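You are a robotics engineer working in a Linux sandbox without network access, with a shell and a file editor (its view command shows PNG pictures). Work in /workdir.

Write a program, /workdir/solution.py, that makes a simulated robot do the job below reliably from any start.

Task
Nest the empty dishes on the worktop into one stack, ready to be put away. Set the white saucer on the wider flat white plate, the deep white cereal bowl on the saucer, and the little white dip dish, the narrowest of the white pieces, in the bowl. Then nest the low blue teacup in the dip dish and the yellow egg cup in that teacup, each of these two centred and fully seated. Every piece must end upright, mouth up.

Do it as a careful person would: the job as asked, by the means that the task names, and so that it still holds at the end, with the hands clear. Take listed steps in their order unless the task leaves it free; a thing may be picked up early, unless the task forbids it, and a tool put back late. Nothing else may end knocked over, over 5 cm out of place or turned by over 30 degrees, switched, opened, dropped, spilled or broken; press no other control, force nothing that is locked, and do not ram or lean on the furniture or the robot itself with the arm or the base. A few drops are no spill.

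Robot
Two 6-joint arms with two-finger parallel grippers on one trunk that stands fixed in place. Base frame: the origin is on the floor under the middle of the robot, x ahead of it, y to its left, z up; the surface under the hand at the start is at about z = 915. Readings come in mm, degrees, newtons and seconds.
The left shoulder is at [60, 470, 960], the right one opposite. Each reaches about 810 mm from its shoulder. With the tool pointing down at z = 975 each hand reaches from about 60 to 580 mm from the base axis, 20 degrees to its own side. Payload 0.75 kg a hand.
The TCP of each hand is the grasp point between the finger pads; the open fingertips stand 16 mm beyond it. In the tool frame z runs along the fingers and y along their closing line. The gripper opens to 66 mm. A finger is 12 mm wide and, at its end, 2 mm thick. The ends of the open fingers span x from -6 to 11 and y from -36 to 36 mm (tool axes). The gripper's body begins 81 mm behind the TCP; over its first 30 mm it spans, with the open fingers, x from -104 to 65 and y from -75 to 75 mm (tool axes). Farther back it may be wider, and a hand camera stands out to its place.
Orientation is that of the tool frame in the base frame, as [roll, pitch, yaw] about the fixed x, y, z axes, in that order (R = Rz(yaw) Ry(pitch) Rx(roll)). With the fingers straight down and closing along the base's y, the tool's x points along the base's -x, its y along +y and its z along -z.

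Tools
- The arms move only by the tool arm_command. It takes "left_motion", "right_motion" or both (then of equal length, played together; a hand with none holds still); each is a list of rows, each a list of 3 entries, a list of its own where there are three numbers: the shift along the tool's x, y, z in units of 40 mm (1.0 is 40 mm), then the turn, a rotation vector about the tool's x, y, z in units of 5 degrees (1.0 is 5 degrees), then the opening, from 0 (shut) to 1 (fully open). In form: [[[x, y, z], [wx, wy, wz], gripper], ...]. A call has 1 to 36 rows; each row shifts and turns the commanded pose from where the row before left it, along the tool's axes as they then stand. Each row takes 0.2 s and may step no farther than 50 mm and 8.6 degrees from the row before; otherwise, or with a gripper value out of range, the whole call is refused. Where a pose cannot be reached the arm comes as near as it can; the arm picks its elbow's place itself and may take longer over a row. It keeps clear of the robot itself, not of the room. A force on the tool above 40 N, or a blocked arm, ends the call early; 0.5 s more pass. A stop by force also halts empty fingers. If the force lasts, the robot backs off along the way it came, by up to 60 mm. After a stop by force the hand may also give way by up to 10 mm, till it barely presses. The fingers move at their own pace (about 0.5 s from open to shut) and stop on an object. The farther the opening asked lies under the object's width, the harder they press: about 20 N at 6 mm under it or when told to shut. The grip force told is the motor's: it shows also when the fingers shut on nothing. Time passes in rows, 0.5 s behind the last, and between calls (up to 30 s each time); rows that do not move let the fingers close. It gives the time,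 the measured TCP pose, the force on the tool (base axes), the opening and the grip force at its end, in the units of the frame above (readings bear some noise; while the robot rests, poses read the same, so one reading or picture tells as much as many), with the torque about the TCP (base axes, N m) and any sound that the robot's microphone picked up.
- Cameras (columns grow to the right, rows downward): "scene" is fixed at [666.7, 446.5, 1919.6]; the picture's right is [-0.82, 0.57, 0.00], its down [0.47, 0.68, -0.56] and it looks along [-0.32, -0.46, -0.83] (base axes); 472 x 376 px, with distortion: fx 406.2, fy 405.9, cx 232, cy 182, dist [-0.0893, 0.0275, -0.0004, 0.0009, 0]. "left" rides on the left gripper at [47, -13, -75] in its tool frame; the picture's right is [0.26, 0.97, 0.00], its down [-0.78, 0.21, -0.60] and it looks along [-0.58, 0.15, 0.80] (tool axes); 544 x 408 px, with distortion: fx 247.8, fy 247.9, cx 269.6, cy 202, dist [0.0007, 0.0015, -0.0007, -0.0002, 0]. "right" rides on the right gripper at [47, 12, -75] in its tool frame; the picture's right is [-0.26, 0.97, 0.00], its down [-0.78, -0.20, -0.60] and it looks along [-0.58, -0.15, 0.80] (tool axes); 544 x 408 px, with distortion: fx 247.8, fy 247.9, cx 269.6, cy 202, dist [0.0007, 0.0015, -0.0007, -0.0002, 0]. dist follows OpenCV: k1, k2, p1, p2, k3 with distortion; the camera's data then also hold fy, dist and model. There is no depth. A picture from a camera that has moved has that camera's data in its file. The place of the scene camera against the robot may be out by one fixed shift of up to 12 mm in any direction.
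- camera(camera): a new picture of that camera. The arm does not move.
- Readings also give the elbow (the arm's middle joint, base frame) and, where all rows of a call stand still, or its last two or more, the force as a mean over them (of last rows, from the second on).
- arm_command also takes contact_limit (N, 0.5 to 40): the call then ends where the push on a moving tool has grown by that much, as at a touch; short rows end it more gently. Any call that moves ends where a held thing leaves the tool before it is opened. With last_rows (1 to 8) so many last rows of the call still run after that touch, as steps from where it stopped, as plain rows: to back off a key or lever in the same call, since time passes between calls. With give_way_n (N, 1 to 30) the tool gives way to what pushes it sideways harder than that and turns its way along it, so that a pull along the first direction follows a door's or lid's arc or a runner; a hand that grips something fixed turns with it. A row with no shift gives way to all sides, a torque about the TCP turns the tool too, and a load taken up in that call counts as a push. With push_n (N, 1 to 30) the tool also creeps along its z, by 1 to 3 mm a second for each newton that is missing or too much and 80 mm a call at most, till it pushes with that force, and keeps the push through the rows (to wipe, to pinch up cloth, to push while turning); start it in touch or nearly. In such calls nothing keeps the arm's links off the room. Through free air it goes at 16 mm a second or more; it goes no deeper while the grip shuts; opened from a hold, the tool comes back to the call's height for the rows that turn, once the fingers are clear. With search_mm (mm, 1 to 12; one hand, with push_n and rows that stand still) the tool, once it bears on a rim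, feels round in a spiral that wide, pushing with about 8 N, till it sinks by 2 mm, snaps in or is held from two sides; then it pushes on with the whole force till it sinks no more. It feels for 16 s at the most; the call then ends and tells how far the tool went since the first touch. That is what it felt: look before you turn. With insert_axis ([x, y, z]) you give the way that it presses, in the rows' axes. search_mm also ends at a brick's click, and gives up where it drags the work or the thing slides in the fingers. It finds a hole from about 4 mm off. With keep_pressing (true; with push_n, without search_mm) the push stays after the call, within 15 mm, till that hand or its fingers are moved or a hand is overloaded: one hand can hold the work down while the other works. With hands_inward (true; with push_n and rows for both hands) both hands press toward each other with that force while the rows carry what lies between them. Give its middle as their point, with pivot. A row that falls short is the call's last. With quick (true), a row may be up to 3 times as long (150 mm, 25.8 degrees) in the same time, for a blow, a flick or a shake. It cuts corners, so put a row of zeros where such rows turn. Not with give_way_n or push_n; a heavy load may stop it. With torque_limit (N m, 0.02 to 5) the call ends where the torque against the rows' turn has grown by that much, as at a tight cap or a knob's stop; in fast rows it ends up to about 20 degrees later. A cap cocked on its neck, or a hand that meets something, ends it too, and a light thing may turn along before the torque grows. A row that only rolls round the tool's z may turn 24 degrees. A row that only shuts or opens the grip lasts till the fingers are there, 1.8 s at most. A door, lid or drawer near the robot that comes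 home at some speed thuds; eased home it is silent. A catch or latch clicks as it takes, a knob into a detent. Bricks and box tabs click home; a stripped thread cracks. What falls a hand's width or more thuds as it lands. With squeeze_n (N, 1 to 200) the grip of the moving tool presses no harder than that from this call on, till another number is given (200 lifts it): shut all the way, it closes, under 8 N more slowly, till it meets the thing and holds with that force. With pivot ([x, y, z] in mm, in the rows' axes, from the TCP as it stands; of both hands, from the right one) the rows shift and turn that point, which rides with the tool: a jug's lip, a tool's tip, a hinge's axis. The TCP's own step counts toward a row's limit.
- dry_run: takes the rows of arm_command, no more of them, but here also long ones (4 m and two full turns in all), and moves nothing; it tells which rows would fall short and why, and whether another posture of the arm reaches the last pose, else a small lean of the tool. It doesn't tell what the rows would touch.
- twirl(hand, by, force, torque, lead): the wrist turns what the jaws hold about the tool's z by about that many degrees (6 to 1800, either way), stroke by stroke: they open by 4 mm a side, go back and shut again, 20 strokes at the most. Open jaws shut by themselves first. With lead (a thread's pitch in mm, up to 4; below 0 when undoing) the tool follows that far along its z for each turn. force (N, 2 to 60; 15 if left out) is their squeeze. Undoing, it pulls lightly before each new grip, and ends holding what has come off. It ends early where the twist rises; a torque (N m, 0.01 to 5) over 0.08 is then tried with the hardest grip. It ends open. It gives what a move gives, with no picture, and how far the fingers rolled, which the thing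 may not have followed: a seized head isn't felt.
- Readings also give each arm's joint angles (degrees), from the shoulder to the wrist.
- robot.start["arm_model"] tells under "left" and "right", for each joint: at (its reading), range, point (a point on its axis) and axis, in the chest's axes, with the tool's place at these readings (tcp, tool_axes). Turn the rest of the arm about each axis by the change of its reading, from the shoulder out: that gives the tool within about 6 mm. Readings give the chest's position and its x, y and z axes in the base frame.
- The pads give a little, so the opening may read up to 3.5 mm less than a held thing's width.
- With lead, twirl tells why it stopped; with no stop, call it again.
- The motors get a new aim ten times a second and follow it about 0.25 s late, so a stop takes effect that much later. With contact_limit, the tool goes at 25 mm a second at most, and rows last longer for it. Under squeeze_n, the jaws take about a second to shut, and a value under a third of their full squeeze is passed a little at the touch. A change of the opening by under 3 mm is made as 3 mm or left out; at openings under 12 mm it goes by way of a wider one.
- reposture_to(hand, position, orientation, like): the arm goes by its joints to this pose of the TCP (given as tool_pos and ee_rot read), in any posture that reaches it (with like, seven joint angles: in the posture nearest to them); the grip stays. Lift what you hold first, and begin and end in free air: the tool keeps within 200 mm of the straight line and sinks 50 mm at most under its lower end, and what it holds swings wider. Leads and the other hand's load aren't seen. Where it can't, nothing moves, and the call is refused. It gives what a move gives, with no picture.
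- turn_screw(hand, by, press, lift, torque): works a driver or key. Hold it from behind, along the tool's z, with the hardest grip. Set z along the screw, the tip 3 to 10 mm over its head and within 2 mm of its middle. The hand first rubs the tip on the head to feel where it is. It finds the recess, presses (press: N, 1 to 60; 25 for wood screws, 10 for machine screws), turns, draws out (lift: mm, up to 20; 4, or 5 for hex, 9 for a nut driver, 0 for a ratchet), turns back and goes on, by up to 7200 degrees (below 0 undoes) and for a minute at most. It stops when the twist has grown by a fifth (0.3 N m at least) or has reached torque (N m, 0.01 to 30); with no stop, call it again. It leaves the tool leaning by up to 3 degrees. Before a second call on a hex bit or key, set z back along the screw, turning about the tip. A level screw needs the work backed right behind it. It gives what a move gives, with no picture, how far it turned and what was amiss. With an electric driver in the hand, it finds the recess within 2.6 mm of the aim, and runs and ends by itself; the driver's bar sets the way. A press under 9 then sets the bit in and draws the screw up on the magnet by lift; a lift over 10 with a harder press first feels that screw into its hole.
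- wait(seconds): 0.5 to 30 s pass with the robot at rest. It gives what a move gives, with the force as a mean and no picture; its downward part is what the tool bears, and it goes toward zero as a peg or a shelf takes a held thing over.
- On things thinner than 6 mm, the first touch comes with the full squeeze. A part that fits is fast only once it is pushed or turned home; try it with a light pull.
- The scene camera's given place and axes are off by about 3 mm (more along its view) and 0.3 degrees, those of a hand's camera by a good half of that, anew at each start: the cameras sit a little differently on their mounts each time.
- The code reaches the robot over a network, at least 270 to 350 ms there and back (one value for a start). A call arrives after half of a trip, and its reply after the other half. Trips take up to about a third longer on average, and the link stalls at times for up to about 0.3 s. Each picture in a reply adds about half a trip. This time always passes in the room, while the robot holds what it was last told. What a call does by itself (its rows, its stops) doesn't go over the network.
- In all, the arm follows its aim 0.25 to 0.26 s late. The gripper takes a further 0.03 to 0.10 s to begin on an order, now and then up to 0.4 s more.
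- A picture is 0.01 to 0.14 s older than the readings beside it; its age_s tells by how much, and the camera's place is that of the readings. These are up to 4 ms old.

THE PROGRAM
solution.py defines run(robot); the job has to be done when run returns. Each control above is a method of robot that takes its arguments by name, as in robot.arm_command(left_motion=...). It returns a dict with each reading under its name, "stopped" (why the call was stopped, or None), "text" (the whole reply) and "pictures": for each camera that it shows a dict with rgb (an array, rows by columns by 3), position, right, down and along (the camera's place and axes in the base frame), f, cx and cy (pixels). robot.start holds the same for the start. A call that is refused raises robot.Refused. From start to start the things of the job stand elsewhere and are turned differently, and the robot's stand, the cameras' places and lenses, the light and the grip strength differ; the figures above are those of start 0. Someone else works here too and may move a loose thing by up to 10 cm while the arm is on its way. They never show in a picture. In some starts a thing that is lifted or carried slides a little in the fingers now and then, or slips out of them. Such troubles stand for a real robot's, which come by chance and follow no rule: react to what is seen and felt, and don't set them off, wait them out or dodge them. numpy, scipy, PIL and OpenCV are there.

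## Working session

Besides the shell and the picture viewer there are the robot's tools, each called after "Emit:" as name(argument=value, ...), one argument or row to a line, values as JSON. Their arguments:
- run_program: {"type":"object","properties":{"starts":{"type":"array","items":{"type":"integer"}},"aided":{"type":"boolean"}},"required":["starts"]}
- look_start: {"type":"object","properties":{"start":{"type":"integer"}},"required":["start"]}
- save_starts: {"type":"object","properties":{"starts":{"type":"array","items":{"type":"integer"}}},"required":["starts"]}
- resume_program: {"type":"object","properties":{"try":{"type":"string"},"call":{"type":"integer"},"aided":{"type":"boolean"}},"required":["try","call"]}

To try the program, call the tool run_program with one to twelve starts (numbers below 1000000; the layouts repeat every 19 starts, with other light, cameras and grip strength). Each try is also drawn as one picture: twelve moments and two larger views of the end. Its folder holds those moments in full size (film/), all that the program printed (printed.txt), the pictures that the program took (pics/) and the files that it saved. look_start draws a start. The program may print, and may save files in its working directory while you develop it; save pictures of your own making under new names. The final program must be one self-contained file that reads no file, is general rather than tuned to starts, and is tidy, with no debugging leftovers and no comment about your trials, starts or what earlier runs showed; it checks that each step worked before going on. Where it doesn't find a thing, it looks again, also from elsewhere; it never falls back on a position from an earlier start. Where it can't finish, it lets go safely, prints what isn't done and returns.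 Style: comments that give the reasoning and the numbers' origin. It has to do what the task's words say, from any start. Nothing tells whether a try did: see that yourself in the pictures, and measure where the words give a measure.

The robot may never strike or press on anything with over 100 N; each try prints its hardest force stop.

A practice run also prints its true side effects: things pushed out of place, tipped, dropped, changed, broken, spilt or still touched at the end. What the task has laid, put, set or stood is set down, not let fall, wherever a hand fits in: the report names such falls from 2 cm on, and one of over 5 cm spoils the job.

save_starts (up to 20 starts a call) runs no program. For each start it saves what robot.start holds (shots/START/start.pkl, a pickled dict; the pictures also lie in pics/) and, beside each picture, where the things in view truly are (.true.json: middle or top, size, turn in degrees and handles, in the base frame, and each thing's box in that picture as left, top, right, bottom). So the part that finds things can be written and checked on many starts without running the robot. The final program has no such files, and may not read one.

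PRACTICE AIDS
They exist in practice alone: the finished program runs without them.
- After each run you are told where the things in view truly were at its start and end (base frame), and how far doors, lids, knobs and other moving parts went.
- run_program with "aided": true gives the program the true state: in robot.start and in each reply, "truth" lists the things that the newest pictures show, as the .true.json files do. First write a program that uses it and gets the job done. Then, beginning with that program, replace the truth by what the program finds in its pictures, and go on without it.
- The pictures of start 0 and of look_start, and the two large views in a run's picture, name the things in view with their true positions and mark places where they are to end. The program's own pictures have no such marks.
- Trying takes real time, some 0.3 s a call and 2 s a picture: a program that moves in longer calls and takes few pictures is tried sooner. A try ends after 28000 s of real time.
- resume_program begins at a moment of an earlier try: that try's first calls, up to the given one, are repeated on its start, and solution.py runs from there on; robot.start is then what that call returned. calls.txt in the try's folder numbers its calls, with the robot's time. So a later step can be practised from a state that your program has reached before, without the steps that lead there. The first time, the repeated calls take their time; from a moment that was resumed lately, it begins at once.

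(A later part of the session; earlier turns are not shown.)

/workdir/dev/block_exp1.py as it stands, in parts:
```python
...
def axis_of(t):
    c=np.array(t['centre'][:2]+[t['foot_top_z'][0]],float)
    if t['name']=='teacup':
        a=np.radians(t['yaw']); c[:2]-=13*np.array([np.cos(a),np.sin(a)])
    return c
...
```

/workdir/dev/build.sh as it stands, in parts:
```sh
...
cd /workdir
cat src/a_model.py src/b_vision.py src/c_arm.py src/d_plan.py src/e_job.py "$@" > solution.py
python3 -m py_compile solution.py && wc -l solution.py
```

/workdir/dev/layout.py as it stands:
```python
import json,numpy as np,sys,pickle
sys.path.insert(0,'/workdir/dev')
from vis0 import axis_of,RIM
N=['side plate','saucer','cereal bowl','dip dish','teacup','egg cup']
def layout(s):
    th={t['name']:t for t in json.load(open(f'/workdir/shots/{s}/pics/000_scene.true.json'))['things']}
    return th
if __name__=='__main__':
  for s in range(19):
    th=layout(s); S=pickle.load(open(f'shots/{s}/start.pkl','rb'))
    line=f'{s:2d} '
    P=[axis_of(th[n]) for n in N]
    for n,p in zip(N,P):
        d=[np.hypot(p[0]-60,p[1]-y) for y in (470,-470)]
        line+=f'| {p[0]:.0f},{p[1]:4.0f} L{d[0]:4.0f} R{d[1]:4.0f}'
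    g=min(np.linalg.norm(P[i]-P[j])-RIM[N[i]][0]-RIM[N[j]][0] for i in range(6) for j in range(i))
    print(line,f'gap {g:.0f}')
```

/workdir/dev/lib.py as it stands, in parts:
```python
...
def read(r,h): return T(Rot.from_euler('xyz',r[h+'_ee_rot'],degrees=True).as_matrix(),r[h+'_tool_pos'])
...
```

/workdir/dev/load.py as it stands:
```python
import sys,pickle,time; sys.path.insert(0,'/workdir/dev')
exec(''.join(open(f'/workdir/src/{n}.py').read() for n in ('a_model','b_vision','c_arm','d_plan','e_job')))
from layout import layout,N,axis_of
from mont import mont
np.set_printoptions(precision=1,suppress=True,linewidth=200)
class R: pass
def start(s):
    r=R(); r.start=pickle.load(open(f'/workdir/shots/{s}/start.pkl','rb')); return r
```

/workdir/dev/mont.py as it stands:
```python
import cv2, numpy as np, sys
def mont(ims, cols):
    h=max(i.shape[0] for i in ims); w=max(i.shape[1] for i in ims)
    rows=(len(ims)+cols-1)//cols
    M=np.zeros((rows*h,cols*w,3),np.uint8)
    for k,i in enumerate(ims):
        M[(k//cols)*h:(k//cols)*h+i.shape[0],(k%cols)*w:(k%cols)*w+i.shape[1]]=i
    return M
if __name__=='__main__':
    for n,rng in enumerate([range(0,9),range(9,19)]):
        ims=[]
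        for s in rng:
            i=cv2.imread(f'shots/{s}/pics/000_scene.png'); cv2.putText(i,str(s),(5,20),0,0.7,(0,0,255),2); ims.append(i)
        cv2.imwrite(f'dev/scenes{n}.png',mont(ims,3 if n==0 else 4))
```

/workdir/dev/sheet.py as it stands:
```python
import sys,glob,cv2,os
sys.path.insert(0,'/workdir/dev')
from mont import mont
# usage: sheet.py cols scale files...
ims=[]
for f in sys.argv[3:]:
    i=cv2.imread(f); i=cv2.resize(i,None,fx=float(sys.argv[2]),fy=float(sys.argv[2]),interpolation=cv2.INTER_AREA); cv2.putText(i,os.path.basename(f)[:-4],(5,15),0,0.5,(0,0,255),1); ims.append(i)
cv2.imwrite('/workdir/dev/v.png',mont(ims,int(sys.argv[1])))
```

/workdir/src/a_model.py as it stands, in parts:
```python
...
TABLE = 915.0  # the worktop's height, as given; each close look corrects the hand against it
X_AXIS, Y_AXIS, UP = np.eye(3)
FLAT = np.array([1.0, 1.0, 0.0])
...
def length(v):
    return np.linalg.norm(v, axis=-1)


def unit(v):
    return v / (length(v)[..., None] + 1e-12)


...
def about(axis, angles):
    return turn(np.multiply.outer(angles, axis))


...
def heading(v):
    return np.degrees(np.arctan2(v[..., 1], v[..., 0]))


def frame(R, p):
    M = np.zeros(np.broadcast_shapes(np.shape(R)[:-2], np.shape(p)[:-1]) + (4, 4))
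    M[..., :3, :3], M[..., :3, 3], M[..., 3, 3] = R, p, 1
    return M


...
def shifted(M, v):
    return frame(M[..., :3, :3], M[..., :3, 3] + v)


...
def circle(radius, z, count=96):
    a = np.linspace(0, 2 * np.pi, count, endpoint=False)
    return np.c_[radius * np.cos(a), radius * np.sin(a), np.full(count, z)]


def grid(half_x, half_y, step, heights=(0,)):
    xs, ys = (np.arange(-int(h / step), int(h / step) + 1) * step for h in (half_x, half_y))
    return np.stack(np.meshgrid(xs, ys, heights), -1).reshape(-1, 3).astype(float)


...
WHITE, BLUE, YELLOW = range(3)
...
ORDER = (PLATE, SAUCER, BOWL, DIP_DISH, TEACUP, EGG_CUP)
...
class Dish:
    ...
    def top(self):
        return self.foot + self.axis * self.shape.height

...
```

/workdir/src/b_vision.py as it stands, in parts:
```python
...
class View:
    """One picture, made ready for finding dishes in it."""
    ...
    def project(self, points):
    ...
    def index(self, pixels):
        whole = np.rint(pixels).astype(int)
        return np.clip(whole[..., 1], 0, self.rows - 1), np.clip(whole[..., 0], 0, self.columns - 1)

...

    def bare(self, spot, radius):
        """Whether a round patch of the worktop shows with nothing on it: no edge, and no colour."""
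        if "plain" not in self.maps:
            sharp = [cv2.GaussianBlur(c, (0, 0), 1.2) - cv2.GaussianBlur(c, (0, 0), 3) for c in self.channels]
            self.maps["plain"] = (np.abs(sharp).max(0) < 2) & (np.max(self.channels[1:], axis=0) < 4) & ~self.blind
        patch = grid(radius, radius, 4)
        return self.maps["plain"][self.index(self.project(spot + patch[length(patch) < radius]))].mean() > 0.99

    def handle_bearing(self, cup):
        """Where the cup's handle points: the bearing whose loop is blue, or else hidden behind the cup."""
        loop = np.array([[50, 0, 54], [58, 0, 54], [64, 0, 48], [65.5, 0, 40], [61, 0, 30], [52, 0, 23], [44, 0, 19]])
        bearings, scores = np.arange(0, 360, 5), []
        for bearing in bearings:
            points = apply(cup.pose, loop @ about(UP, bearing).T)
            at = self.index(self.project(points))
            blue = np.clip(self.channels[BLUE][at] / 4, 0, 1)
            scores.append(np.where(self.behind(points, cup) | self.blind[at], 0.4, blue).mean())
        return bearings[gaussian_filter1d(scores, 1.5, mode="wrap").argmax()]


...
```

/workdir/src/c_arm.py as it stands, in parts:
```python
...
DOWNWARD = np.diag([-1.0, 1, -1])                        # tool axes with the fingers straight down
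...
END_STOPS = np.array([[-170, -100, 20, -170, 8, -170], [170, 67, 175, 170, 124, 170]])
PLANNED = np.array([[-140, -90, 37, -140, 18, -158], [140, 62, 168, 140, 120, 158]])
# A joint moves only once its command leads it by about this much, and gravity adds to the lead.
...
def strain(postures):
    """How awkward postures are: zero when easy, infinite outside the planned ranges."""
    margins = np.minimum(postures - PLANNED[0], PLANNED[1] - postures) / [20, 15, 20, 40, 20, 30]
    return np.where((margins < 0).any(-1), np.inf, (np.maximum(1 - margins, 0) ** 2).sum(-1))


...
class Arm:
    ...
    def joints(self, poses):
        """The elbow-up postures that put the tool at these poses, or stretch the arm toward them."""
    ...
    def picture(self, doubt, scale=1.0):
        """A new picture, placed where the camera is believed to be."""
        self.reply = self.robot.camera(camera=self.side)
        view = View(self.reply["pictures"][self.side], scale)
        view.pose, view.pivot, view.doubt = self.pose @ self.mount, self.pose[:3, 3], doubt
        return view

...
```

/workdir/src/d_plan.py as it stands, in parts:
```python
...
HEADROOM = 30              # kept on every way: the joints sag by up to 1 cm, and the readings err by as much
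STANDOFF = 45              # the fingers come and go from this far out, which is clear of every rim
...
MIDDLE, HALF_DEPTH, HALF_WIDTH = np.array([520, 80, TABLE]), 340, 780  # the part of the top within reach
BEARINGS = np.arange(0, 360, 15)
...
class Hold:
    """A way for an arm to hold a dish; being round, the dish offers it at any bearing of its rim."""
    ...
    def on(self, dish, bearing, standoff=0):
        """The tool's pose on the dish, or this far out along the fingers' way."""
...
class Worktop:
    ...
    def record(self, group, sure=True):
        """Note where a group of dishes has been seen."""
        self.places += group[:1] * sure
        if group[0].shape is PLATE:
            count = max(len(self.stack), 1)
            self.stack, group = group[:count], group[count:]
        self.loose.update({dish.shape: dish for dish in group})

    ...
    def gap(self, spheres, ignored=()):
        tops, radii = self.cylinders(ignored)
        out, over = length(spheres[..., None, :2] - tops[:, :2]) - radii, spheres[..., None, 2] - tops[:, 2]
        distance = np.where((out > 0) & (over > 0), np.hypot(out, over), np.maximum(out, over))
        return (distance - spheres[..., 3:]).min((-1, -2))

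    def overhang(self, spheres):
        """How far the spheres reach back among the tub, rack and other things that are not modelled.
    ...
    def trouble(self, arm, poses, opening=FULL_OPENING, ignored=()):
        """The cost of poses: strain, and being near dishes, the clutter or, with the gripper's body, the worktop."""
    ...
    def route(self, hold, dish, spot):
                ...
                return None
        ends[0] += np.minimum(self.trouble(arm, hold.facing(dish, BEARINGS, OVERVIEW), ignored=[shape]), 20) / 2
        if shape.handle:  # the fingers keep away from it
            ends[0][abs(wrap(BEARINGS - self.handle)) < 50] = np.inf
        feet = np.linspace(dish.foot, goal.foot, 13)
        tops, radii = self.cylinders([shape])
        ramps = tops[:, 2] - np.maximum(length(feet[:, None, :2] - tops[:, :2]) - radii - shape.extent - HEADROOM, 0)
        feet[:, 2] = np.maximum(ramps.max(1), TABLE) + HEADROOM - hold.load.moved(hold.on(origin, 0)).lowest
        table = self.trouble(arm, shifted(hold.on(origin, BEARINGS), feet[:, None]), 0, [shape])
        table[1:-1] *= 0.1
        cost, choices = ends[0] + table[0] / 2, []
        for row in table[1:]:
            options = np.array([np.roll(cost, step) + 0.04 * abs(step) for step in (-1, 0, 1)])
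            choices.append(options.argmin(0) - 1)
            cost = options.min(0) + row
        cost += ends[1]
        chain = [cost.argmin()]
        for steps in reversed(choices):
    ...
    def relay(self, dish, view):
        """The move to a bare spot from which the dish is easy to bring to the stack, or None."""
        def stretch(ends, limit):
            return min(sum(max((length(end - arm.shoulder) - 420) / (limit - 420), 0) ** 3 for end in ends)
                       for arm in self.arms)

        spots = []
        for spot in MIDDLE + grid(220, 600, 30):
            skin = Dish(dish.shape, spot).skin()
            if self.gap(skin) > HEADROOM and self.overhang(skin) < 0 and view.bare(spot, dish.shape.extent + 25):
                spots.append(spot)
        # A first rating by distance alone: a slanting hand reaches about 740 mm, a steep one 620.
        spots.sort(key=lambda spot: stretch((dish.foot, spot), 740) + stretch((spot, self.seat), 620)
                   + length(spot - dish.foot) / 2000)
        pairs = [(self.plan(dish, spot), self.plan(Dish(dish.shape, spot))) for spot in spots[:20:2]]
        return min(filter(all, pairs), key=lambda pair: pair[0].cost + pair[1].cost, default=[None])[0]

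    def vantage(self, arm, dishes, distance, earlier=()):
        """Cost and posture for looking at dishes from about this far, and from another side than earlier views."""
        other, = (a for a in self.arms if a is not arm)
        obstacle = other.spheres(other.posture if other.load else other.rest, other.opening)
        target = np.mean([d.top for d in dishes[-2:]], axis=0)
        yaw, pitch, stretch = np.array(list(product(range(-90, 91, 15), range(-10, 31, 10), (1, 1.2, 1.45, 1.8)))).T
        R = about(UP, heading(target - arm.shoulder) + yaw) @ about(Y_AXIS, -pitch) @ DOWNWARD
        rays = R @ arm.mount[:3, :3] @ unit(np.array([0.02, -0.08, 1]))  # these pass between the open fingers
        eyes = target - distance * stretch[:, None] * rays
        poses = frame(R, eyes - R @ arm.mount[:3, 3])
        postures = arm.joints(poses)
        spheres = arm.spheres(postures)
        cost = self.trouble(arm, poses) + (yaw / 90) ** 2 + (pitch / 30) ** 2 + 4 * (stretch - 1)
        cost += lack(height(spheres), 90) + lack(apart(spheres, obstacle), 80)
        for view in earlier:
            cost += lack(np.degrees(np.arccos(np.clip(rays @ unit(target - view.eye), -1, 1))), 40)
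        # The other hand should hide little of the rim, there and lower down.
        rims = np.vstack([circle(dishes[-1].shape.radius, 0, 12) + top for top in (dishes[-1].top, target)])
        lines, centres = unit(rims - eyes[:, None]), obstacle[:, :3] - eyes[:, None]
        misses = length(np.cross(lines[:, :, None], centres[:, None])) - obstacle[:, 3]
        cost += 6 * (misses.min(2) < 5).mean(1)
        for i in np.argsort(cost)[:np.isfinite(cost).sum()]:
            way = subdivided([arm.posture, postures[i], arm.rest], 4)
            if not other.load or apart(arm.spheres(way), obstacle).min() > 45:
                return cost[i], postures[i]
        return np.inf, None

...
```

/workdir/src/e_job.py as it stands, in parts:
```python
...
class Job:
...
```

View /workdir/start0/pics/000_scene.png

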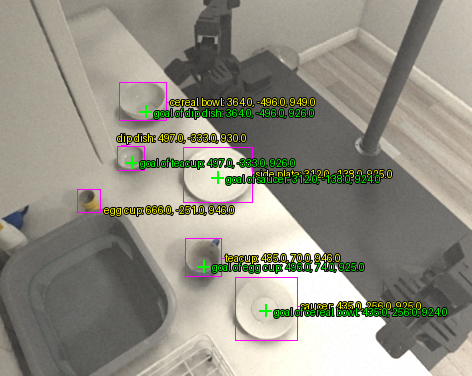

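```bash
cd /workdir/dev; cat > tdbg.py <<'E'
from load import *
for s,k in ((0,4),(7,4),(9,4),(12,4),(3,3),(4,3),(5,3),(17,3)):
    r=start(s); job=Job(r); top=job.top; th=layout(s)
    for sh,n in zip(ORDER,N):
        top.record([Dish(sh,np.r_[axis_of(th[n])[:2],TABLE])])
    top.handle=th['teacup']['yaw']; view=View(r.start['pictures']['scene'])
    for sh in ORDER[1:k]:
        top.loose.pop(sh); top.stack.append(Dish(sh,top.seat))
    dish=top.loose[ORDER[k]]
    spots=[];n1=n2=0
    for spot in MIDDLE + grid(220, 600, 30):
        skin = Dish(dish.shape, spot).skin()
        a,b=top.gap(skin) > HEADROOM , top.overhang(skin) < 0
        n1+=a; n2+=a and b
        if a and b and view.bare(spot, dish.shape.extent + 25): spots.append(spot)
    print(s,dish.shape.name,dish.foot,top.seat,n1,n2,len(spots))
    sp=np.array(spots); print('  ',sp[length(sp-top.seat)<420][:,:2].astype(int).tolist())
    for arm in job.arms:
        for nm,d in (('pick',dish),('seat',Dish(dish.shape,top.seat)),('hover',Dish(dish.shape,top.seat*FLAT+UP*(TABLE+80+38)))):
            line=f'   {arm.side} {nm} {length((d.foot-arm.shoulder)[:2]):.0f}'
            for pitch in (0,12,24,36,48):
                best=np.inf
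                for side,sg in product((1,-1),(1,-1)):
                    h=Hold(arm,dish.shape,pitch*sg,side)
                    best=min(best,np.maximum(strain(arm.joints(h.on(d,BEARINGS))),strain(arm.joints(h.on(d,BEARINGS,0 if nm=='hover' else STANDOFF)))).min())
                line+=f' {pitch}:{best:.1f}'
            print(line)
E
python3 tdbg.py
```

```text
0 teacup [497.1  74.7 915. ] [ 312. -138.  943.] 413 89 0Traceback (most recent call last):
  File "/workdir/dev/tdbg.py", line 17, in <module>
    sp=np.array(spots); print('  ',sp[length(sp-top.seat)<420][:,:2].astype(int).tolist())
                                             ~~^~~~~~~~~
ValueError: operands could not be broadcast together with shapes (0,) (3,) 
```

```bash
cd /workdir/dev; cat > tbare.py <<'E'
from load import *
ims=[]
for s in (0,7,9,12,3,15):
    r=start(s); view=View(r.start['pictures']['scene'])
    sharp = np.abs([cv2.GaussianBlur(c, (0, 0), 1.2) - cv2.GaussianBlur(c, (0, 0), 3) for c in view.channels]).max(0)
    col=np.max(view.channels[1:],axis=0)
    im=view.picture['rgb'][:,:,::-1].copy()
    im[sharp>=2]=(0,0,255); im[col>=4]=(0,255,0); im[view.blind]=(255,0,0)
    cv2.imwrite(f'/tmp/b{s}.png',im)
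E
python3 tbare.py; cd ..; python3 dev/sheet.py 3 1 /tmp/b{0,7,9,12,3,15}.png
```

```text
(no output)
```

View /workdir/dev/v.png

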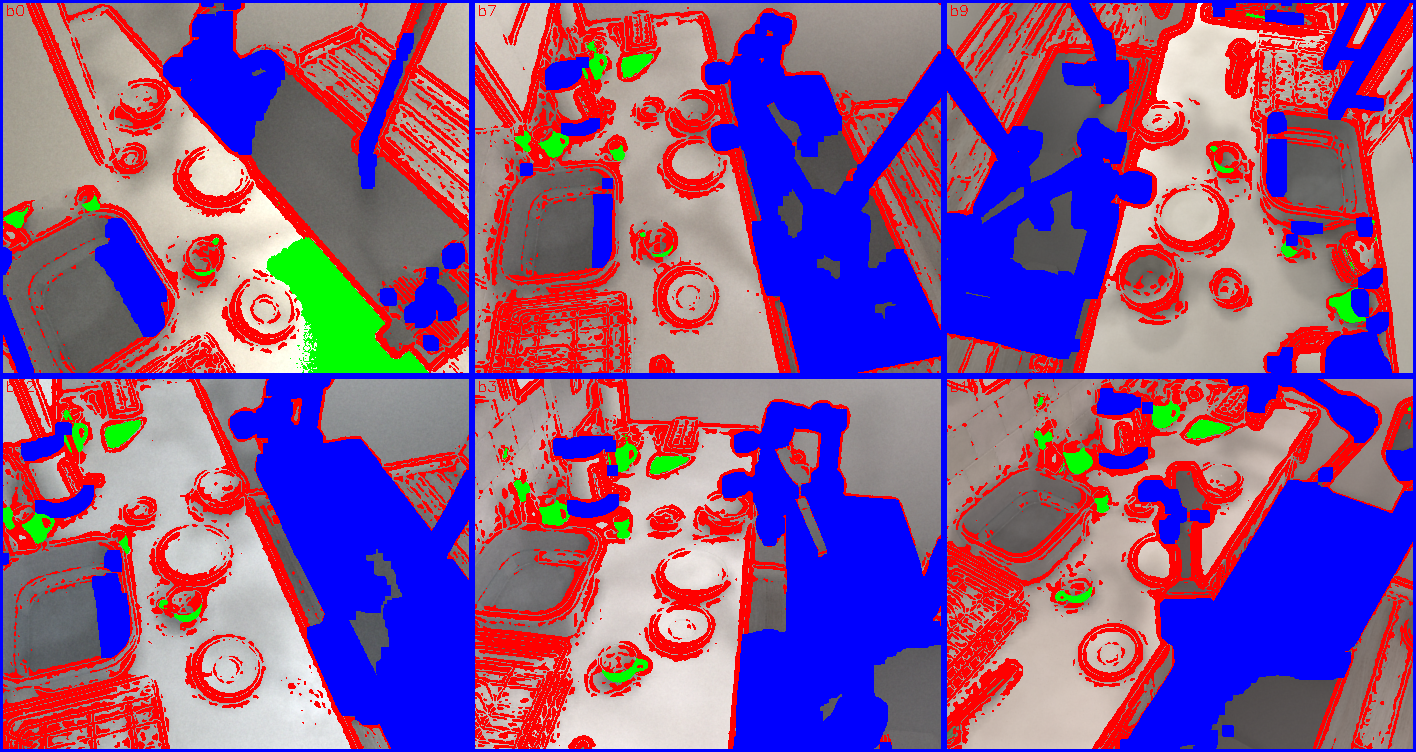

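```bash
cd /workdir; python3 - <<'E'
import re
p='src/b_vision.py'; s=open(p).read()
s=s.replace('''        """Whether a round patch of the worktop shows with nothing on it: no edge, and no colour."""''','''        """Whether a round patch of the worktop shows with no edge of anything in it."""''')
s=s.replace('''(np.abs(sharp).max(0) < 2) & (np.max(self.channels[1:], axis=0) < 4) & ~self.blind''','''(np.abs(sharp).max(0) < 2.5) & ~self.blind''')
open(p,'w').write(s)
E
cd dev; sed -i 's/extent + 25/extent + 5/; s/sp=np.array(spots);/sp=np.array(spots).reshape(-1,3);/' tdbg.py; python3 tdbg.py
```

```text
0 teacup [497.1  74.7 915. ] [ 312. -138.  943.] 413 89 7
   [[310, -370], [310, 80], [310, 110], [310, 140], [310, 200]]
   left pick 589 0:0.2 12:0.0 24:0.0 36:0.0 48:0.0
   left seat 658 0:inf 12:inf 24:inf 36:0.3 48:0.0
   left hover 658 0:inf 12:inf 24:inf 36:inf 48:0.0
   right pick 698 0:inf 12:inf 24:inf 36:inf 48:0.1
   right seat 417 0:0.0 12:0.0 24:0.0 36:0.0 48:0.0
   right hover 417 0:0.0 12:0.0 24:0.0 36:0.0 48:0.0
7 teacup [554.9 193.7 915. ] [ 416. -102.  943.] 365 115 8
   [[370, 110], [400, 110], [370, 140], [370, 170], [370, 200], [370, 230], [370, 260]]
   left pick 567 0:0.0 12:0.0 24:0.0 36:0.0 48:0.0
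   left seat 674 0:inf 12:inf 24:inf 36:inf 48:0.0
   left hover 674 0:inf 12:inf 24:inf 36:inf 48:0.2
   right pick 828 0:inf 12:inf 24:inf 36:inf 48:inf
   right seat 512 0:0.0 12:0.0 24:0.0 36:0.0 48:0.0
   right hover 512 0:0.0 12:0.0 24:0.0 36:0.0 48:0.0
9 teacup [570.2   8.  915. ] [ 480. -180.  943.] 402 88 0
   []
   left pick 688 0:inf 12:inf 24:inf 36:inf 48:0.0
   left seat 774 0:inf 12:inf 24:inf 36:inf 48:inf
   left hover 774 0:inf 12:inf 24:inf 36:inf 48:inf
   right pick 699 0:inf 12:inf 24:inf 36:inf 48:0.1
   right seat 510 0:0.0 12:0.0 24:0.0 36:0.0 48:0.0
   right hover 510 0:0.0 12:0.0 24:0.0 36:0.0 48:0.0
12 teacup [591.5  48.6 915. ] [ 530. -130.  943.] 412 159 1
   [[400, 110]]
   left pick 678 0:inf 12:inf 24:inf 36:0.6 48:0.0
   left seat 762 0:inf 12:inf 24:inf 36:inf 48:inf
   left hover 762 0:inf 12:inf 24:inf 36:inf 48:inf
   right pick 743 0:inf 12:inf 24:inf 36:inf 48:inf
   right seat 580 0:0.4 12:0.1 24:0.0 36:0.0 48:0.0
   right hover 580 0:inf 12:inf 24:0.1 36:0.0 48:0.0
3 dip dish [ 598. -242.  915.] [470.  11. 935.] 387 159 16
   [[610, -100], [640, -100], [400, 350], [430, 350], [400, 380], [430, 380], [400, 410], [430, 410], [460, 410]]
   left pick 892 0:inf 12:inf 24:inf 36:inf 48:inf
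   left seat 616 0:inf 12:inf 24:0.0 36:0.0 48:0.0
   left hover 616 0:inf 12:inf 24:inf 36:0.0 48:0.0
   right pick 584 0:0.2 12:0.0 24:0.0 36:0.0 48:0.0
   right seat 632 0:inf 12:inf 24:0.4 36:0.0 48:0.0
   right hover 632 0:inf 12:inf 24:inf 36:0.1 48:0.0
4 dip dish [ 669. -256.  915.] [449.  23. 935.] 386 160 28
   [[550, -340], [550, -310], [550, -280], [520, -250], [550, -250], [370, -220], [490, -220], [520, -220], [550, -220], [370, -190], [400, -190], [430, -190], [460, -190], [490, -190], [520, -190], [550, -190], [370, -160], [400, -160], [490, -160], [520, -160], [550, -160], [580, -160], [550, -130], [580, -130], [580, -100], [610, -40], [460, 200]]
   left pick 947 0:inf 12:inf 24:inf 36:inf 48:inf
   left seat 592 0:0.9 12:0.2 24:0.0 36:0.0 48:0.0
   left hover 592 0:inf 12:inf 24:0.1 36:0.0 48:0.0
   right pick 645 0:inf 12:inf 24:0.6 36:0.0 48:0.0
   right seat 628 0:inf 12:inf 24:0.3 36:0.0 48:0.0
   right hover 628 0:inf 12:inf 24:inf 36:0.0 48:0.0
5 dip dish [564. -50. 915.] [304. 105. 935.] 443 91 10
   [[520, -190], [310, 470], [310, 500]]
   left pick 724 0:inf 12:inf 24:inf 36:inf 48:0.9
   left seat 439 0:0.0 12:0.0 24:0.0 36:0.0 48:0.0
   left hover 439 0:0.0 12:0.0 24:0.0 36:0.0 48:0.0
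   right pick 656 0:inf 12:inf 24:inf 36:0.0 48:0.0
   right seat 625 0:inf 12:inf 24:0.2 36:0.0 48:0.0
   right hover 625 0:inf 12:inf 24:inf 36:0.0 48:0.0
17 dip dish [549. -81. 915.] [463. 114. 935.] 416 93 3
   [[340, -40], [370, -40], [340, -10]]
   left pick 737 0:inf 12:inf 24:inf 36:inf 48:inf
   left seat 538 0:0.0 12:0.0 24:0.0 36:0.0 48:0.0
   left hover 538 0:0.1 12:0.0 24:0.0 36:0.0 48:0.0
   right pick 625 0:inf 12:inf 24:0.0 36:0.0 48:0.0
   right seat 709 0:inf 12:inf 24:inf 36:inf 48:0.4
   right hover 709 0:inf 12:inf 24:inf 36:inf 48:inf
```

```bash
cd /workdir; python3 - <<'E'
p='src/c_arm.py'; s=open(p).read()
s=s.replace("PLANNED = np.array([[-140, -90, 37, -140, 18, -158]","PLANNED = np.array([[-140, -90, 33, -140, 18, -158]")
s=s.replace("/ [20, 15, 20, 40, 20, 30]","/ [20, 15, 22, 40, 20, 30]")
open(p,'w').write(s)
p='src/d_plan.py'; s=open(p).read()
s=s.replace('''        table = self.trouble(arm, shifted(hold.on(origin, BEARINGS), feet[:, None]), 0, [shape])
''','''        # At full stretch the arm may give up some of the headroom.
        poses = shifted(hold.on(origin, BEARINGS), feet[:, None])
        table = np.minimum(self.trouble(arm, poses, 0, [shape]), 3 + strain(arm.joints(shifted(poses, -22 * UP))) + BIG)
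''')
open(p,'w').write(s)
E
cd dev; cat > tdbg2.py <<'E'
from load import *
s=18
r=start(s); job=Job(r); top=job.top; th=layout(s)
for sh,n in zip(ORDER,N):
    top.record([Dish(sh,np.r_[axis_of(th[n])[:2],TABLE])])
arm=job.arms[1]; target=top.seat+UP*50
for pitch in (0,10,20,30,40):
  for d in (320,400,480,560,640):
    yaw=np.arange(-90,91,15)
    R = about(UP, heading(target - arm.shoulder) + yaw) @ about(Y_AXIS, -pitch) @ DOWNWARD
    rays = R @ arm.mount[:3, :3] @ unit(np.array([0.02, -0.08, 1]))
    eyes = target - d * rays
    poses = frame(R, eyes - R @ arm.mount[:3, 3]); q=arm.joints(poses)
    print(pitch,d,'elev %.0f'%np.degrees(np.arcsin(-rays[0,2])),strain(q),top.trouble(arm,poses).min())
E
python3 tdbg2.py
```

```text
0 320 elev 58 [inf inf inf inf inf inf inf inf inf inf inf inf inf] inf
0 400 elev 58 [inf inf inf inf inf inf inf inf inf inf inf inf inf] inf
0 480 elev 58 [inf inf inf inf inf inf inf inf inf inf inf inf inf] inf
0 560 elev 58 [inf inf inf inf inf inf inf inf inf inf inf inf inf] inf
0 640 elev 58 [inf inf inf inf inf inf inf inf inf inf inf inf inf] inf
10 320 elev 48 [inf inf inf inf inf inf inf inf inf inf inf inf inf] inf
10 400 elev 48 [inf inf inf inf inf inf inf inf inf inf inf inf inf] inf
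10 480 elev 48 [inf inf inf inf inf inf inf inf inf inf inf inf inf] inf
10 560 elev 48 [inf inf inf inf inf inf inf inf inf inf inf inf inf] inf
10 640 elev 48 [inf inf inf inf inf inf inf inf inf inf inf inf inf] inf
20 320 elev 38 [inf inf inf inf inf inf inf inf inf inf inf inf inf] inf
20 400 elev 38 [inf inf inf inf inf inf inf inf inf inf inf inf inf] inf
20 480 elev 38 [inf inf inf inf inf inf inf inf inf inf inf inf inf] inf
20 560 elev 38 [inf inf inf inf inf inf inf inf inf inf inf inf inf] inf
20 640 elev 38 [inf inf inf inf inf inf inf inf inf inf inf inf inf] inf
30 320 elev 28 [inf inf inf inf inf inf inf inf inf inf inf inf inf] inf
30 400 elev 28 [inf inf inf inf inf inf inf inf inf inf inf inf inf] inf
30 480 elev 28 [inf inf inf inf inf inf 0.4 0.6 inf inf inf inf inf] 0.350985899044299
30 560 elev 28 [inf inf inf inf inf inf  0.  0. inf inf inf inf inf] 0.0
30 640 elev 28 [inf inf inf inf inf inf  0.  0. inf inf inf inf inf] 0.0
40 320 elev 19 [inf inf inf inf inf inf  1. inf inf inf inf inf inf] 0.985966684648297
40 400 elev 19 [inf inf inf inf inf 0.1 0.  0.  inf inf inf inf inf] 0.0
40 480 elev 19 [inf inf inf inf inf  0.  0.  0.  0. inf inf inf inf] 0.0
40 560 elev 19 [inf inf inf inf inf  0.  0.  0.  0. inf inf inf inf] 0.0
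40 640 elev 19 [inf inf inf inf inf  0.  0.  0.  0. inf inf inf inf] 0.0
```

```bash
cd /workdir; python3 - <<'E'
p='src/d_plan.py'; s=open(p).read()
s=s.replace('''        # At full stretch the arm may give up some of the headroom.
        poses = shifted(hold.on(origin, BEARINGS), feet[:, None])
        table = np.minimum(self.trouble(arm, poses, 0, [shape]), 3 + strain(arm.joints(shifted(poses, -22 * UP))) + BIG)
''','''        # The margin in the joints' ranges is enough for the last 22 mm of headroom.
        table = self.trouble(arm, shifted(hold.on(origin, BEARINGS), feet[:, None] - 22 * UP), 0, [shape])
''')
s=s.replace('''            if self.gap(skin) > HEADROOM and self.overhang(skin) < 0 and view.bare(spot, dish.shape.extent + 25):
                spots.append(spot)
''','''            vacated = any(length(spot - d.foot) < max(d.shape.radius - dish.shape.radius, 0) + 22 for d in self.places)
            if self.gap(skin) > HEADROOM and self.overhang(skin) < 0 and (vacated or view.bare(spot, dish.shape.extent + 5)):
                spots.append(spot)
''')
s=s.replace("range(-10, 31, 10), (1, 1.2, 1.45, 1.8)","range(-10, 41, 10), (1, 1.2, 1.45, 1.8)")
open(p,'w').write(s)
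E
cd dev; timeout 570 python3 tplan.py
```

```text
 0 |l0 180>150 2.5 w0,1 37 |r0 225>255 0.3 w0,2 41 |r-12 270>285 0.6 w1,2 42 |l-36 105>45 2.7 w1,2 37 |r-36 105>135 1.6 w2,4 45 1s
 1 |l0 120>105 1.6 w0,1 46 |r0 210>255 0.7 w0,1 47 |r-24 270>300 1.1 w0,1 37 |l-24 135>75 1.2 w1,2 39 (r-60 4.2) |r-24 315>330 1.0 w2,2 38 3s
 2 |l0 195>165 2.4 w0,2 34 |r0 255>255 0.4 w1,1 52 |r-24 240>285 1.1 w1,2 37 |l-24 135>75 1.5 w1,1 39 (r-48 3.0) |r-24 315>315 0.9 w2,3 40 3s
 3 |l0 120>105 0.7 w1,1 49 |r-12 270>270 0.6 w1,1 38 NONE 2s
 4 |l0 135>105 0.7 w1,1 49 |r0 240>240 0.6 w0,2 41 |r-24 150>180 3.3 w2,3 37 |l-24 135>75 1.5 w1,2 43 (r-60 4.9) |r-36 150>150 1.8 w2,3 40 3s
 5 |l0 105>90 0.6 w0,1 37 |r0 270>270 0.6 w0,1 44 (r-36 1.6) |l-24 60>60 1.2 w1,2 41 |l0 180>180 0.8 w2,3 44 (r-48 3.3) |l-24 30>30 1.3 w2,3 42 5s
 6 |r0 240>285 1.9 w0,1 44 |r0 240>255 0.5 w0,1 36 |r-24 135>150 1.2 w2,3 44 |l-24 210>195 1.4 w2,3 42 (r-60 5.5) |r-24 135>135 1.1 w2,3 40 3s
 7 |l0 150>105 2.0 w0,1 42 |r0 255>255 0.3 w1,2 41 |r-12 135>135 0.8 w3,3 43 (l-12 1.0) |r-36 180>165 1.9 w2,4 44 (r-48 2.7) |r-12 135>135 0.5 w2,3 44 7s
 8 |l0 135>120 2.2 w0,1 35 |r0 255>255 0.4 w1,2 41 |r-24 240>285 1.2 w1,3 27 NONE 2s
 9 |r0 210>180 2.6 w2,3 43 |r0 240>240 0.3 w1,3 30 |r-12 135>135 0.9 w3,5 29 (l-48 2.9) |r-36 300>300 1.6 w2,4 32 (r-66 7.7) |r-12 120>120 0.5 w3,4 29 6s
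10 |r0 270>300 1.6 w1,1 37 |r0 255>255 0.3 w1,1 38 |r-12 285>285 0.6 w1,2 42 |l-36 105>60 1.8 w1,1 40 |r-36 105>135 1.5 w2,3 43 1s
11 |r0 270>270 1.0 w0,2 39 |r0 240>255 0.4 w1,2 41 |r-12 150>165 1.0 w3,3 43 |l-36 255>195 5.0 w1,3 42 |r-36 285>300 1.7 w2,4 40 1s
12 |l0 180>135 3.3 w0,2 45 |r0 240>240 0.4 w1,3 30 |r-24 240>270 1.3 w2,3 31 NONE 2s
13 |l0 105>105 1.1 w0,1 35 |r0 225>255 0.7 w0,1 39 |r-24 150>180 1.4 w2,2 37 |l-24 225>210 1.1 w2,3 43 |l-36 60>45 2.1 w2,3 42 1s
14 |l0 135>90 1.3 w0,1 37 |r0 225>255 0.5 w1,1 51 |r-12 150>150 0.8 w2,3 41 |l-24 210>180 1.7 w1,3 43 (r-48 3.1) |r-12 135>135 0.7 w2,3 42 4s
15 |l0 120>90 0.7 w0,1 37 |r0 225>255 0.6 w0,1 39 |r-24 270>300 1.3 w1,1 38 |l-12 195>195 1.0 w2,3 57 (r-66 6.4) |r-36 330>330 1.5 w2,3 38 3s
16 |l0 135>90 0.7 w0,1 37 |r0 270>270 0.5 w0,1 39 |r-24 135>165 1.2 w2,3 37 |l-24 210>210 1.4 w2,3 42 (r-60 5.1) |r-36 330>330 1.4 w2,3 38 3s
17 |l0 195>180 2.3 w1,3 44 |l-36 75>90 2.5 w1,2 43 (r-24 1.2) |l-12 90>90 0.8 w1,2 44 |l-12 210>210 1.0 w3,3 46 (r-60 5.4) |l-24 225>225 0.9 w2,3 42 5s
18 |l0 165>120 0.7 w3,7 15 |l0 105>120 0.3 w3,5 29 |l-24 225>225 1.1 w4,9 15 |l-24 135>105 0.9 w3,8 15 |l-36 75>75 1.3 w5,10 15 1s
```

```bash
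cd /workdir; python3 - <<'E'
p='src/b_vision.py'; s=open(p).read()
a=s.index('    def bare(self'); b=s.index('    def handle_bearing')
s=s[:a]+'''    def bare(self, spots, radius, dishes):
        """Which spots of the worktop show no edge of anything within this radius, the known dishes aside."""
        sharp = [cv2.GaussianBlur(c, (0, 0), 1.2) - cv2.GaussianBlur(c, (0, 0), 3) for c in self.channels]
        busy = (np.abs(sharp).max(0) > 2.5).astype(np.uint8)
        for dish in dishes:
            hull = cv2.convexHull(self.project(dish.skin()[:, :3]).astype(np.int32))
            cv2.polylines(cv2.fillConvexPoly(busy, hull, 0), [hull], True, 0, thickness=16)
        patch = grid(radius, radius, 4)
        return (busy | self.blind)[self.index(self.project(spots[:, None] + patch[length(patch) < radius]))].mean(1) < 0.01

'''+s[b:]
open(p,'w').write(s)
p='src/d_plan.py'; s=open(p).read()
a=s.index('        spots = []\n'); b=s.index('        pairs = [(self.plan')
s=s[:a]+'''        spots = MIDDLE + grid(220, 600, 25)
        skins = Dish(dish.shape, np.zeros(3)).skin() + np.insert(spots, 3, 0, 1)[:, None]
        free = view.bare(spots, dish.shape.extent + 5, self.places) & (self.gap(skins, [dish.shape]) > HEADROOM)
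        # A first rating by distance alone: a slanting hand reaches about 740 mm, a steep one 620.
        spots = sorted(spots[free & (self.overhang(skins) < 0)], key=lambda spot: length(spot - dish.foot) / 2000
                       + stretch((dish.foot, spot), 740) + stretch((spot, self.seat), 620))
'''+s[b:]
open(p,'w').write(s)
E
cd dev; timeout 570 python3 tplan.py 3 8 12 9 7 15 0
cat > tdbg.py <<'E'
from load import *
for s,k in ((3,3),):
    r=start(s); job=Job(r); top=job.top; th=layout(s)
    for sh,n in zip(ORDER,N):
        top.record([Dish(sh,np.r_[axis_of(th[n])[:2],TABLE])])
    for sh in ORDER[1:k]:
        top.loose.pop(sh); top.stack.append(Dish(sh,top.seat))
    dish=top.loose[ORDER[k]]
    for arm in job.arms:
        for z in (0,20,40,58,66,74,88):
          line=f'{arm.side} {z}'
          for pitch in (24,-24):
            for side in (1,-1):
                h=Hold(arm,dish.shape,pitch,side); q=arm.joints(h.on(Dish(dish.shape,top.seat+UP*z),BEARINGS)); i=q[:,2].argmax()
                line+=f' {q[i].round()}'
          print(line)
E
python3 tdbg.py
```

```text
 3 |l0 120>105 0.7 w1,1 49 |r-12 270>270 0.6 w1,1 38 NONE 3s
 8 |l0 135>120 2.2 w0,1 35 |r0 255>255 0.4 w1,2 41 |r-24 240>285 1.2 w1,3 27 NONE 2s
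12 |l0 180>135 3.3 w0,2 45 |r0 240>240 0.4 w1,3 30 |r-24 240>270 1.3 w2,3 31 NONE 2s
 9 |r0 210>180 2.6 w2,3 43 |r0 240>240 0.3 w1,3 30 |r-12 135>135 0.9 w3,5 29 (l-48 2.9) |r-12 270>270 0.8 w2,4 30 (r-66 7.7) |r-12 120>120 0.5 w3,4 29 5s
 7 |l0 150>105 2.0 w0,1 42 |r0 255>255 0.3 w1,2 41 |r-12 135>135 0.8 w3,3 43 (l-12 1.0) |r-36 165>165 1.9 w2,4 44 (r-48 2.7) |r-12 135>135 0.6 w2,3 44 6s
15 |l0 120>90 0.7 w0,1 37 |r0 225>255 0.6 w0,1 39 |r-24 270>300 1.3 w1,1 38 |l-12 195>195 1.0 w2,3 57 (r-66 6.4) |r-36 150>150 1.5 w2,3 38 3s
 0 |l0 180>150 2.5 w0,1 37 |r0 225>255 0.3 w0,2 41 |r-12 270>285 0.6 w1,2 42 |l-36 105>45 2.7 w1,2 37 |r-36 105>135 1.6 w2,4 45 1s
left 0 [ -47.   34.   60.  -14.   65. -132.] [-48.  34.  61.  10.  63. 143.] [-48.  34.  61.  10.  63. -37.] [-47.  34.  60. -14.  65.  48.]
left 20 [ -47.   34.   57.  -14.   68. -133.] [-48.  34.  57.  10.  66. 144.] [-48.  34.  57.  10.  66. -36.] [-47.  34.  57. -14.  68.  47.]
left 40 [ -47.   34.   53.  -13.   72. -134.] [-48.  34.  54.   9.  70. 144.] [-48.  34.  54.   9.  70. -36.] [-47.  34.  53. -13.  72.  46.]
left 58 [ -47.   35.   49.  -13.   76. -135.] [-48.  34.  49.   9.  74. 145.] [-48.  34.  49.   9.  74. -35.] [-47.  35.  49. -13.  76.  45.]
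left 66 [ -47.   35.   47.  -13.   77. -135.] [-48.  35.  47.   9.  75. 145.] [-48.  35.  47.   9.  75. -35.] [-47.  35.  47. -13.  77.  45.]
left 74 [ -47.   35.   45.  -13.   79. -136.] [-48.  35.  45.   9.  77. 146.] [-48.  35.  45.   9.  77. -34.] [-47.  35.  45. -13.  79.  44.]
left 88 [ -47.   36.   40.  -13.   83. -136.] [-48.  36.  41.   9.  81. 146.] [-48.  36.  41.   9.  81. -34.] [-47.  36.  40. -13.  83.  44.]
right 0 [  50.   38.   53.  -10.   66. -142.] [ 48.  39.  53.  13.  68. 135.] [ 48.  39.  53.  13.  68. -45.] [ 50.  38.  53. -10.  66.  38.]
right 20 [  50.   39.   49.  -10.   70. -143.] [ 48.  39.  49.  13.  71. 136.] [ 48.  39.  49.  13.  71. -44.] [ 50.  39.  49. -10.  70.  37.]
right 40 [  50.   39.   45.  -10.   74. -143.] [ 48.  39.  44.  13.  75. 136.] [ 48.  39.  44.  13.  75. -44.] [ 50.  39.  45. -10.  74.  37.]
right 58 [  50.   40.   39.  -10.   78. -144.] [ 48.  40.  39.  12.  80. 137.] [ 48.  40.  39.  12.  80. -43.] [ 50.  40.  39. -10.  78.  36.]
right 66 [  50.   41.   37.  -10.   80. -145.] [ 48.  41.  36.  12.  82. 138.] [ 48.  41.  36.  12.  82. -42.] [ 50.  41.  37. -10.  80.  35.]
right 74 [  50.   42.   33.  -10.   82. -145.] [ 48.  42.  33.  12.  84. 138.] [ 48.  42.  33.  12.  84. -42.] [ 50.  42.  33. -10.  82.  35.]
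right 88 [  50.   44.   26.  -10.   87. -146.] [ 48.  44.  25.  12.  89. 139.] [ 48.  44.  25.  12.  89. -41.] [ 50.  44.  26. -10.  87.  34.]
```

```bash
cd /workdir; python3 - <<'E'
p='src/d_plan.py'; s=open(p).read()
s=s.replace('''        # The margin in the joints' ranges is enough for the last 22 mm of headroom.
        table = self.trouble(arm, shifted(hold.on(origin, BEARINGS), feet[:, None] - 22 * UP), 0, [shape])
''','''        # The margin in the joints' ranges provides the headroom.
        table = self.trouble(arm, shifted(hold.on(origin, BEARINGS), feet[:, None] - HEADROOM * UP), 0, [shape])
''')
open(p,'w').write(s)
E
cd dev; cat > tbare.py <<'E'
from load import *
for s,k in ((8,4),(12,4),(3,3),(9,5),(15,5),(17,3)):
    r=start(s); job=Job(r); top=job.top; th=layout(s)
    for sh,n in zip(ORDER,N):
        top.record([Dish(sh,np.r_[axis_of(th[n])[:2],TABLE])])
    view=View(r.start['pictures']['scene'])
    for sh in ORDER[1:k]:
        top.loose.pop(sh); top.stack.append(Dish(sh,top.seat))
    dish=top.loose[ORDER[k]]
    spots = MIDDLE + grid(320, 600, 25)
    skins = Dish(dish.shape, np.zeros(3)).skin() + np.insert(spots, 3, 0, 1)[:, None]
    b=view.bare(spots, dish.shape.extent + 5, top.places); g=top.gap(skins, [dish.shape]) > HEADROOM; o=top.overhang(skins)<0
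    im=view.picture['rgb'][:,:,::-1].copy()
    for u,x,y,z in zip(view.project(spots),b,g,o):
        if y and z: cv2.circle(im,tuple(u.astype(int).tolist()),1,(0,200,0) if x else (0,0,255),-1)
    for x in (200,300,400): cv2.polylines(im,[view.project(np.array([[x,y,915.] for y in range(-600,700,50)])).astype(np.int32)],False,(255,0,0))
    cv2.imwrite(f'/tmp/b{s}.png',im)
E
python3 tbare.py; cd ..; python3 dev/sheet.py 3 1 /tmp/b{8,12,3,9,15,17}.png
```

```text
(no output)
```

View /workdir/dev/v.png

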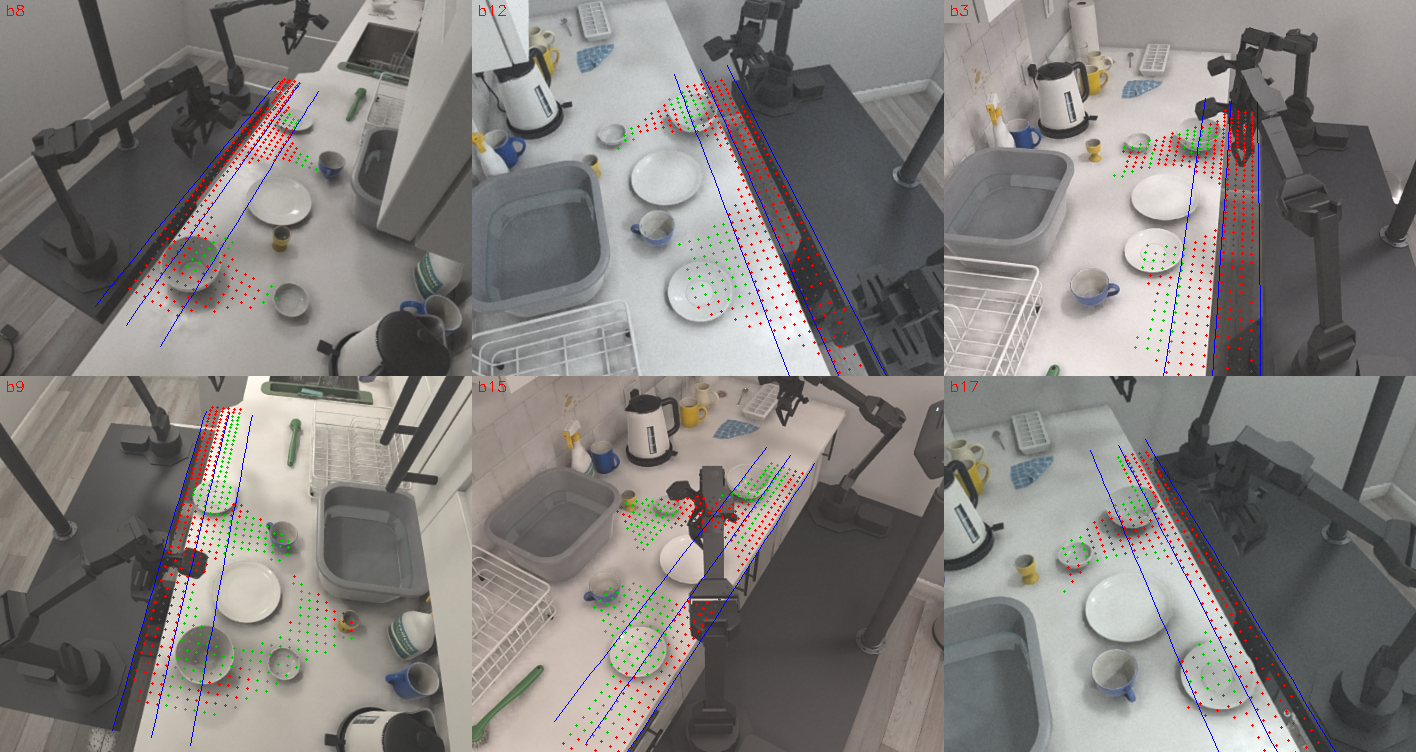

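```bash
cd /workdir; python3 - <<'E'
p='src/b_vision.py'; s=open(p).read()
s=s.replace('''        sharp = [cv2.GaussianBlur(c, (0, 0), 1.2) - cv2.GaussianBlur(c, (0, 0), 3) for c in self.channels]
        busy = (np.abs(sharp).max(0) > 2.5).astype(np.uint8)
''','''        sharp, broad = (cv2.GaussianBlur(self.channels[WHITE], (0, 0), s) for s in (1, 2))
        busy = (abs(sharp - broad) > 2).astype(np.uint8)
''')
open(p,'w').write(s)
p='src/d_plan.py'; s=open(p).read()
s=s.replace('''        free = view.bare(spots, dish.shape.extent + 5, self.places) & (self.gap(skins, [dish.shape]) > HEADROOM)
''','''        front = min(d.foot[0] - d.shape.radius for d in self.places)  # the top is sure to reach this far
        free = (view.bare(spots, dish.shape.radius + 10, self.places) & (spots[:, 0] > front + dish.shape.radius)
                & (self.gap(skins, [dish.shape]) > HEADROOM) & (self.overhang(skins) < 0))
''').replace("spots[free & (self.overhang(skins) < 0)]","spots[free]")
open(p,'w').write(s)
E
cd dev; timeout 570 python3 tplan.py
```

```text
 0 |l0 180>150 2.5 w0,1 37 |r0 225>255 0.3 w0,2 41 |r-12 270>285 0.7 w1,2 42 |l-36 105>45 2.5 w1,2 37 |r-36 105>135 1.6 w2,4 45 1s
 1 |l0 120>105 1.6 w0,1 46 |r0 210>255 0.7 w0,1 47 |r-12 240>285 1.2 w0,1 38 |l-24 135>75 1.2 w1,2 39 (r-60 4.3) |r-24 330>330 1.0 w2,2 38 3s
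 2 |l0 195>165 2.4 w0,2 34 |r0 255>255 0.4 w1,1 52 |r-12 165>180 1.3 w2,3 52 |l-24 135>75 1.5 w1,1 39 (r-48 3.0) |r-24 315>315 0.9 w2,3 40 3s
 3 |l0 120>105 0.7 w1,1 49 |r-12 270>270 0.6 w1,1 38 |r-24 240>285 2.7 w1,2 41 |l-36 105>75 1.7 w1,2 43 (r-60 5.3) |r-36 150>135 1.9 w2,3 40 2s
 4 |l0 135>105 0.7 w1,1 49 |r0 240>240 0.6 w0,2 41 |r-24 150>180 3.2 w2,3 37 |l-24 135>75 1.5 w1,2 43 (r-60 4.9) |r-36 150>150 1.7 w2,3 40 2s
 5 |l0 105>90 0.6 w0,1 37 |r0 270>270 0.6 w0,1 44 (l-48 8.3) |l0 135>90 0.6 w1,2 41 |l0 180>180 0.8 w2,3 44 (r-48 3.3) |l-24 30>30 1.1 w2,3 42 5s
 6 |r0 240>285 1.9 w0,1 44 |r0 240>255 0.5 w0,1 36 |r-24 240>285 1.3 w1,2 37 |l-24 210>195 1.4 w2,3 42 (r-60 5.5) |r-24 135>135 1.1 w2,3 40 3s
 7 |l0 150>105 2.1 w0,1 42 |r0 255>255 0.3 w1,2 41 |r-12 135>135 1.0 w3,3 43 (l-12 1.0) |r-36 165>165 1.9 w2,4 44 (r-48 2.7) |r-12 120>120 0.6 w2,2 42 6s
 8 |l0 135>120 2.3 w0,1 35 |r0 255>255 0.4 w1,2 41 |r-24 240>285 1.4 w1,3 27 NONE 2s
 9 |r0 210>180 2.6 w2,3 43 |r0 240>240 0.3 w1,3 30 |r-12 135>135 1.1 w3,5 29 (r-48 4.3) |r0 255>255 0.4 w2,4 30 (r-66 8.2) |r-12 120>120 0.6 w3,4 29 5s
10 |r0 270>300 1.6 w1,1 37 |r0 255>255 0.3 w1,1 38 |r-12 285>285 0.7 w1,2 42 |l-36 105>60 1.8 w1,1 40 |r-36 105>135 1.5 w2,3 43 1s
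11 |r0 270>270 1.0 w0,2 39 |r0 240>255 0.4 w1,2 41 |r-12 150>150 1.2 w3,3 41 |l-36 105>75 4.8 w1,1 40 |r-36 285>300 1.7 w2,4 40 1s
12 |l0 180>135 3.3 w0,2 45 |r0 240>240 0.4 w1,3 30 |r-24 240>270 1.5 w2,3 31 NONE 2s
13 |l0 105>105 1.2 w0,1 35 |r0 225>255 0.7 w0,1 39 |r-24 150>180 1.6 w2,2 37 |l-24 225>210 1.1 w2,3 43 |l-36 240>225 2.1 w2,3 42 1s
14 |l0 135>90 1.3 w0,1 37 |r0 225>255 0.5 w1,1 51 |r-12 150>150 1.1 w2,3 41 |l-24 210>180 1.6 w1,3 43 (r-48 3.1) |r-12 315>315 0.7 w2,3 42 3s
15 |l0 120>90 0.7 w0,1 37 |r0 225>255 0.6 w0,1 39 |r-24 270>300 1.5 w1,1 38 |l-12 195>195 1.0 w2,3 57 (r-66 7.3) |r-36 150>150 1.5 w2,3 38 3s
16 |l0 135>90 0.7 w0,1 37 |r0 270>270 0.5 w0,1 39 |r-24 240>300 1.4 w1,1 38 |l-24 210>210 1.4 w2,3 42 (r-60 5.1) |r-36 330>330 1.4 w2,3 38 3s
17 |l0 195>180 2.3 w1,3 44 |r-36 255>285 2.4 w0,1 40 (r-24 1.1) |l-12 60>60 1.0 w1,2 44 |l-12 210>210 1.0 w3,3 46 (r-60 5.4) |l-24 45>45 0.9 w2,3 42 4s
18 |l0 165>120 0.7 w3,7 15 |l0 105>120 0.3 w3,5 29 |l-24 225>225 1.2 w4,9 15 |l-24 135>105 0.9 w3,8 15 |l-36 75>75 1.3 w5,10 15 1s
```

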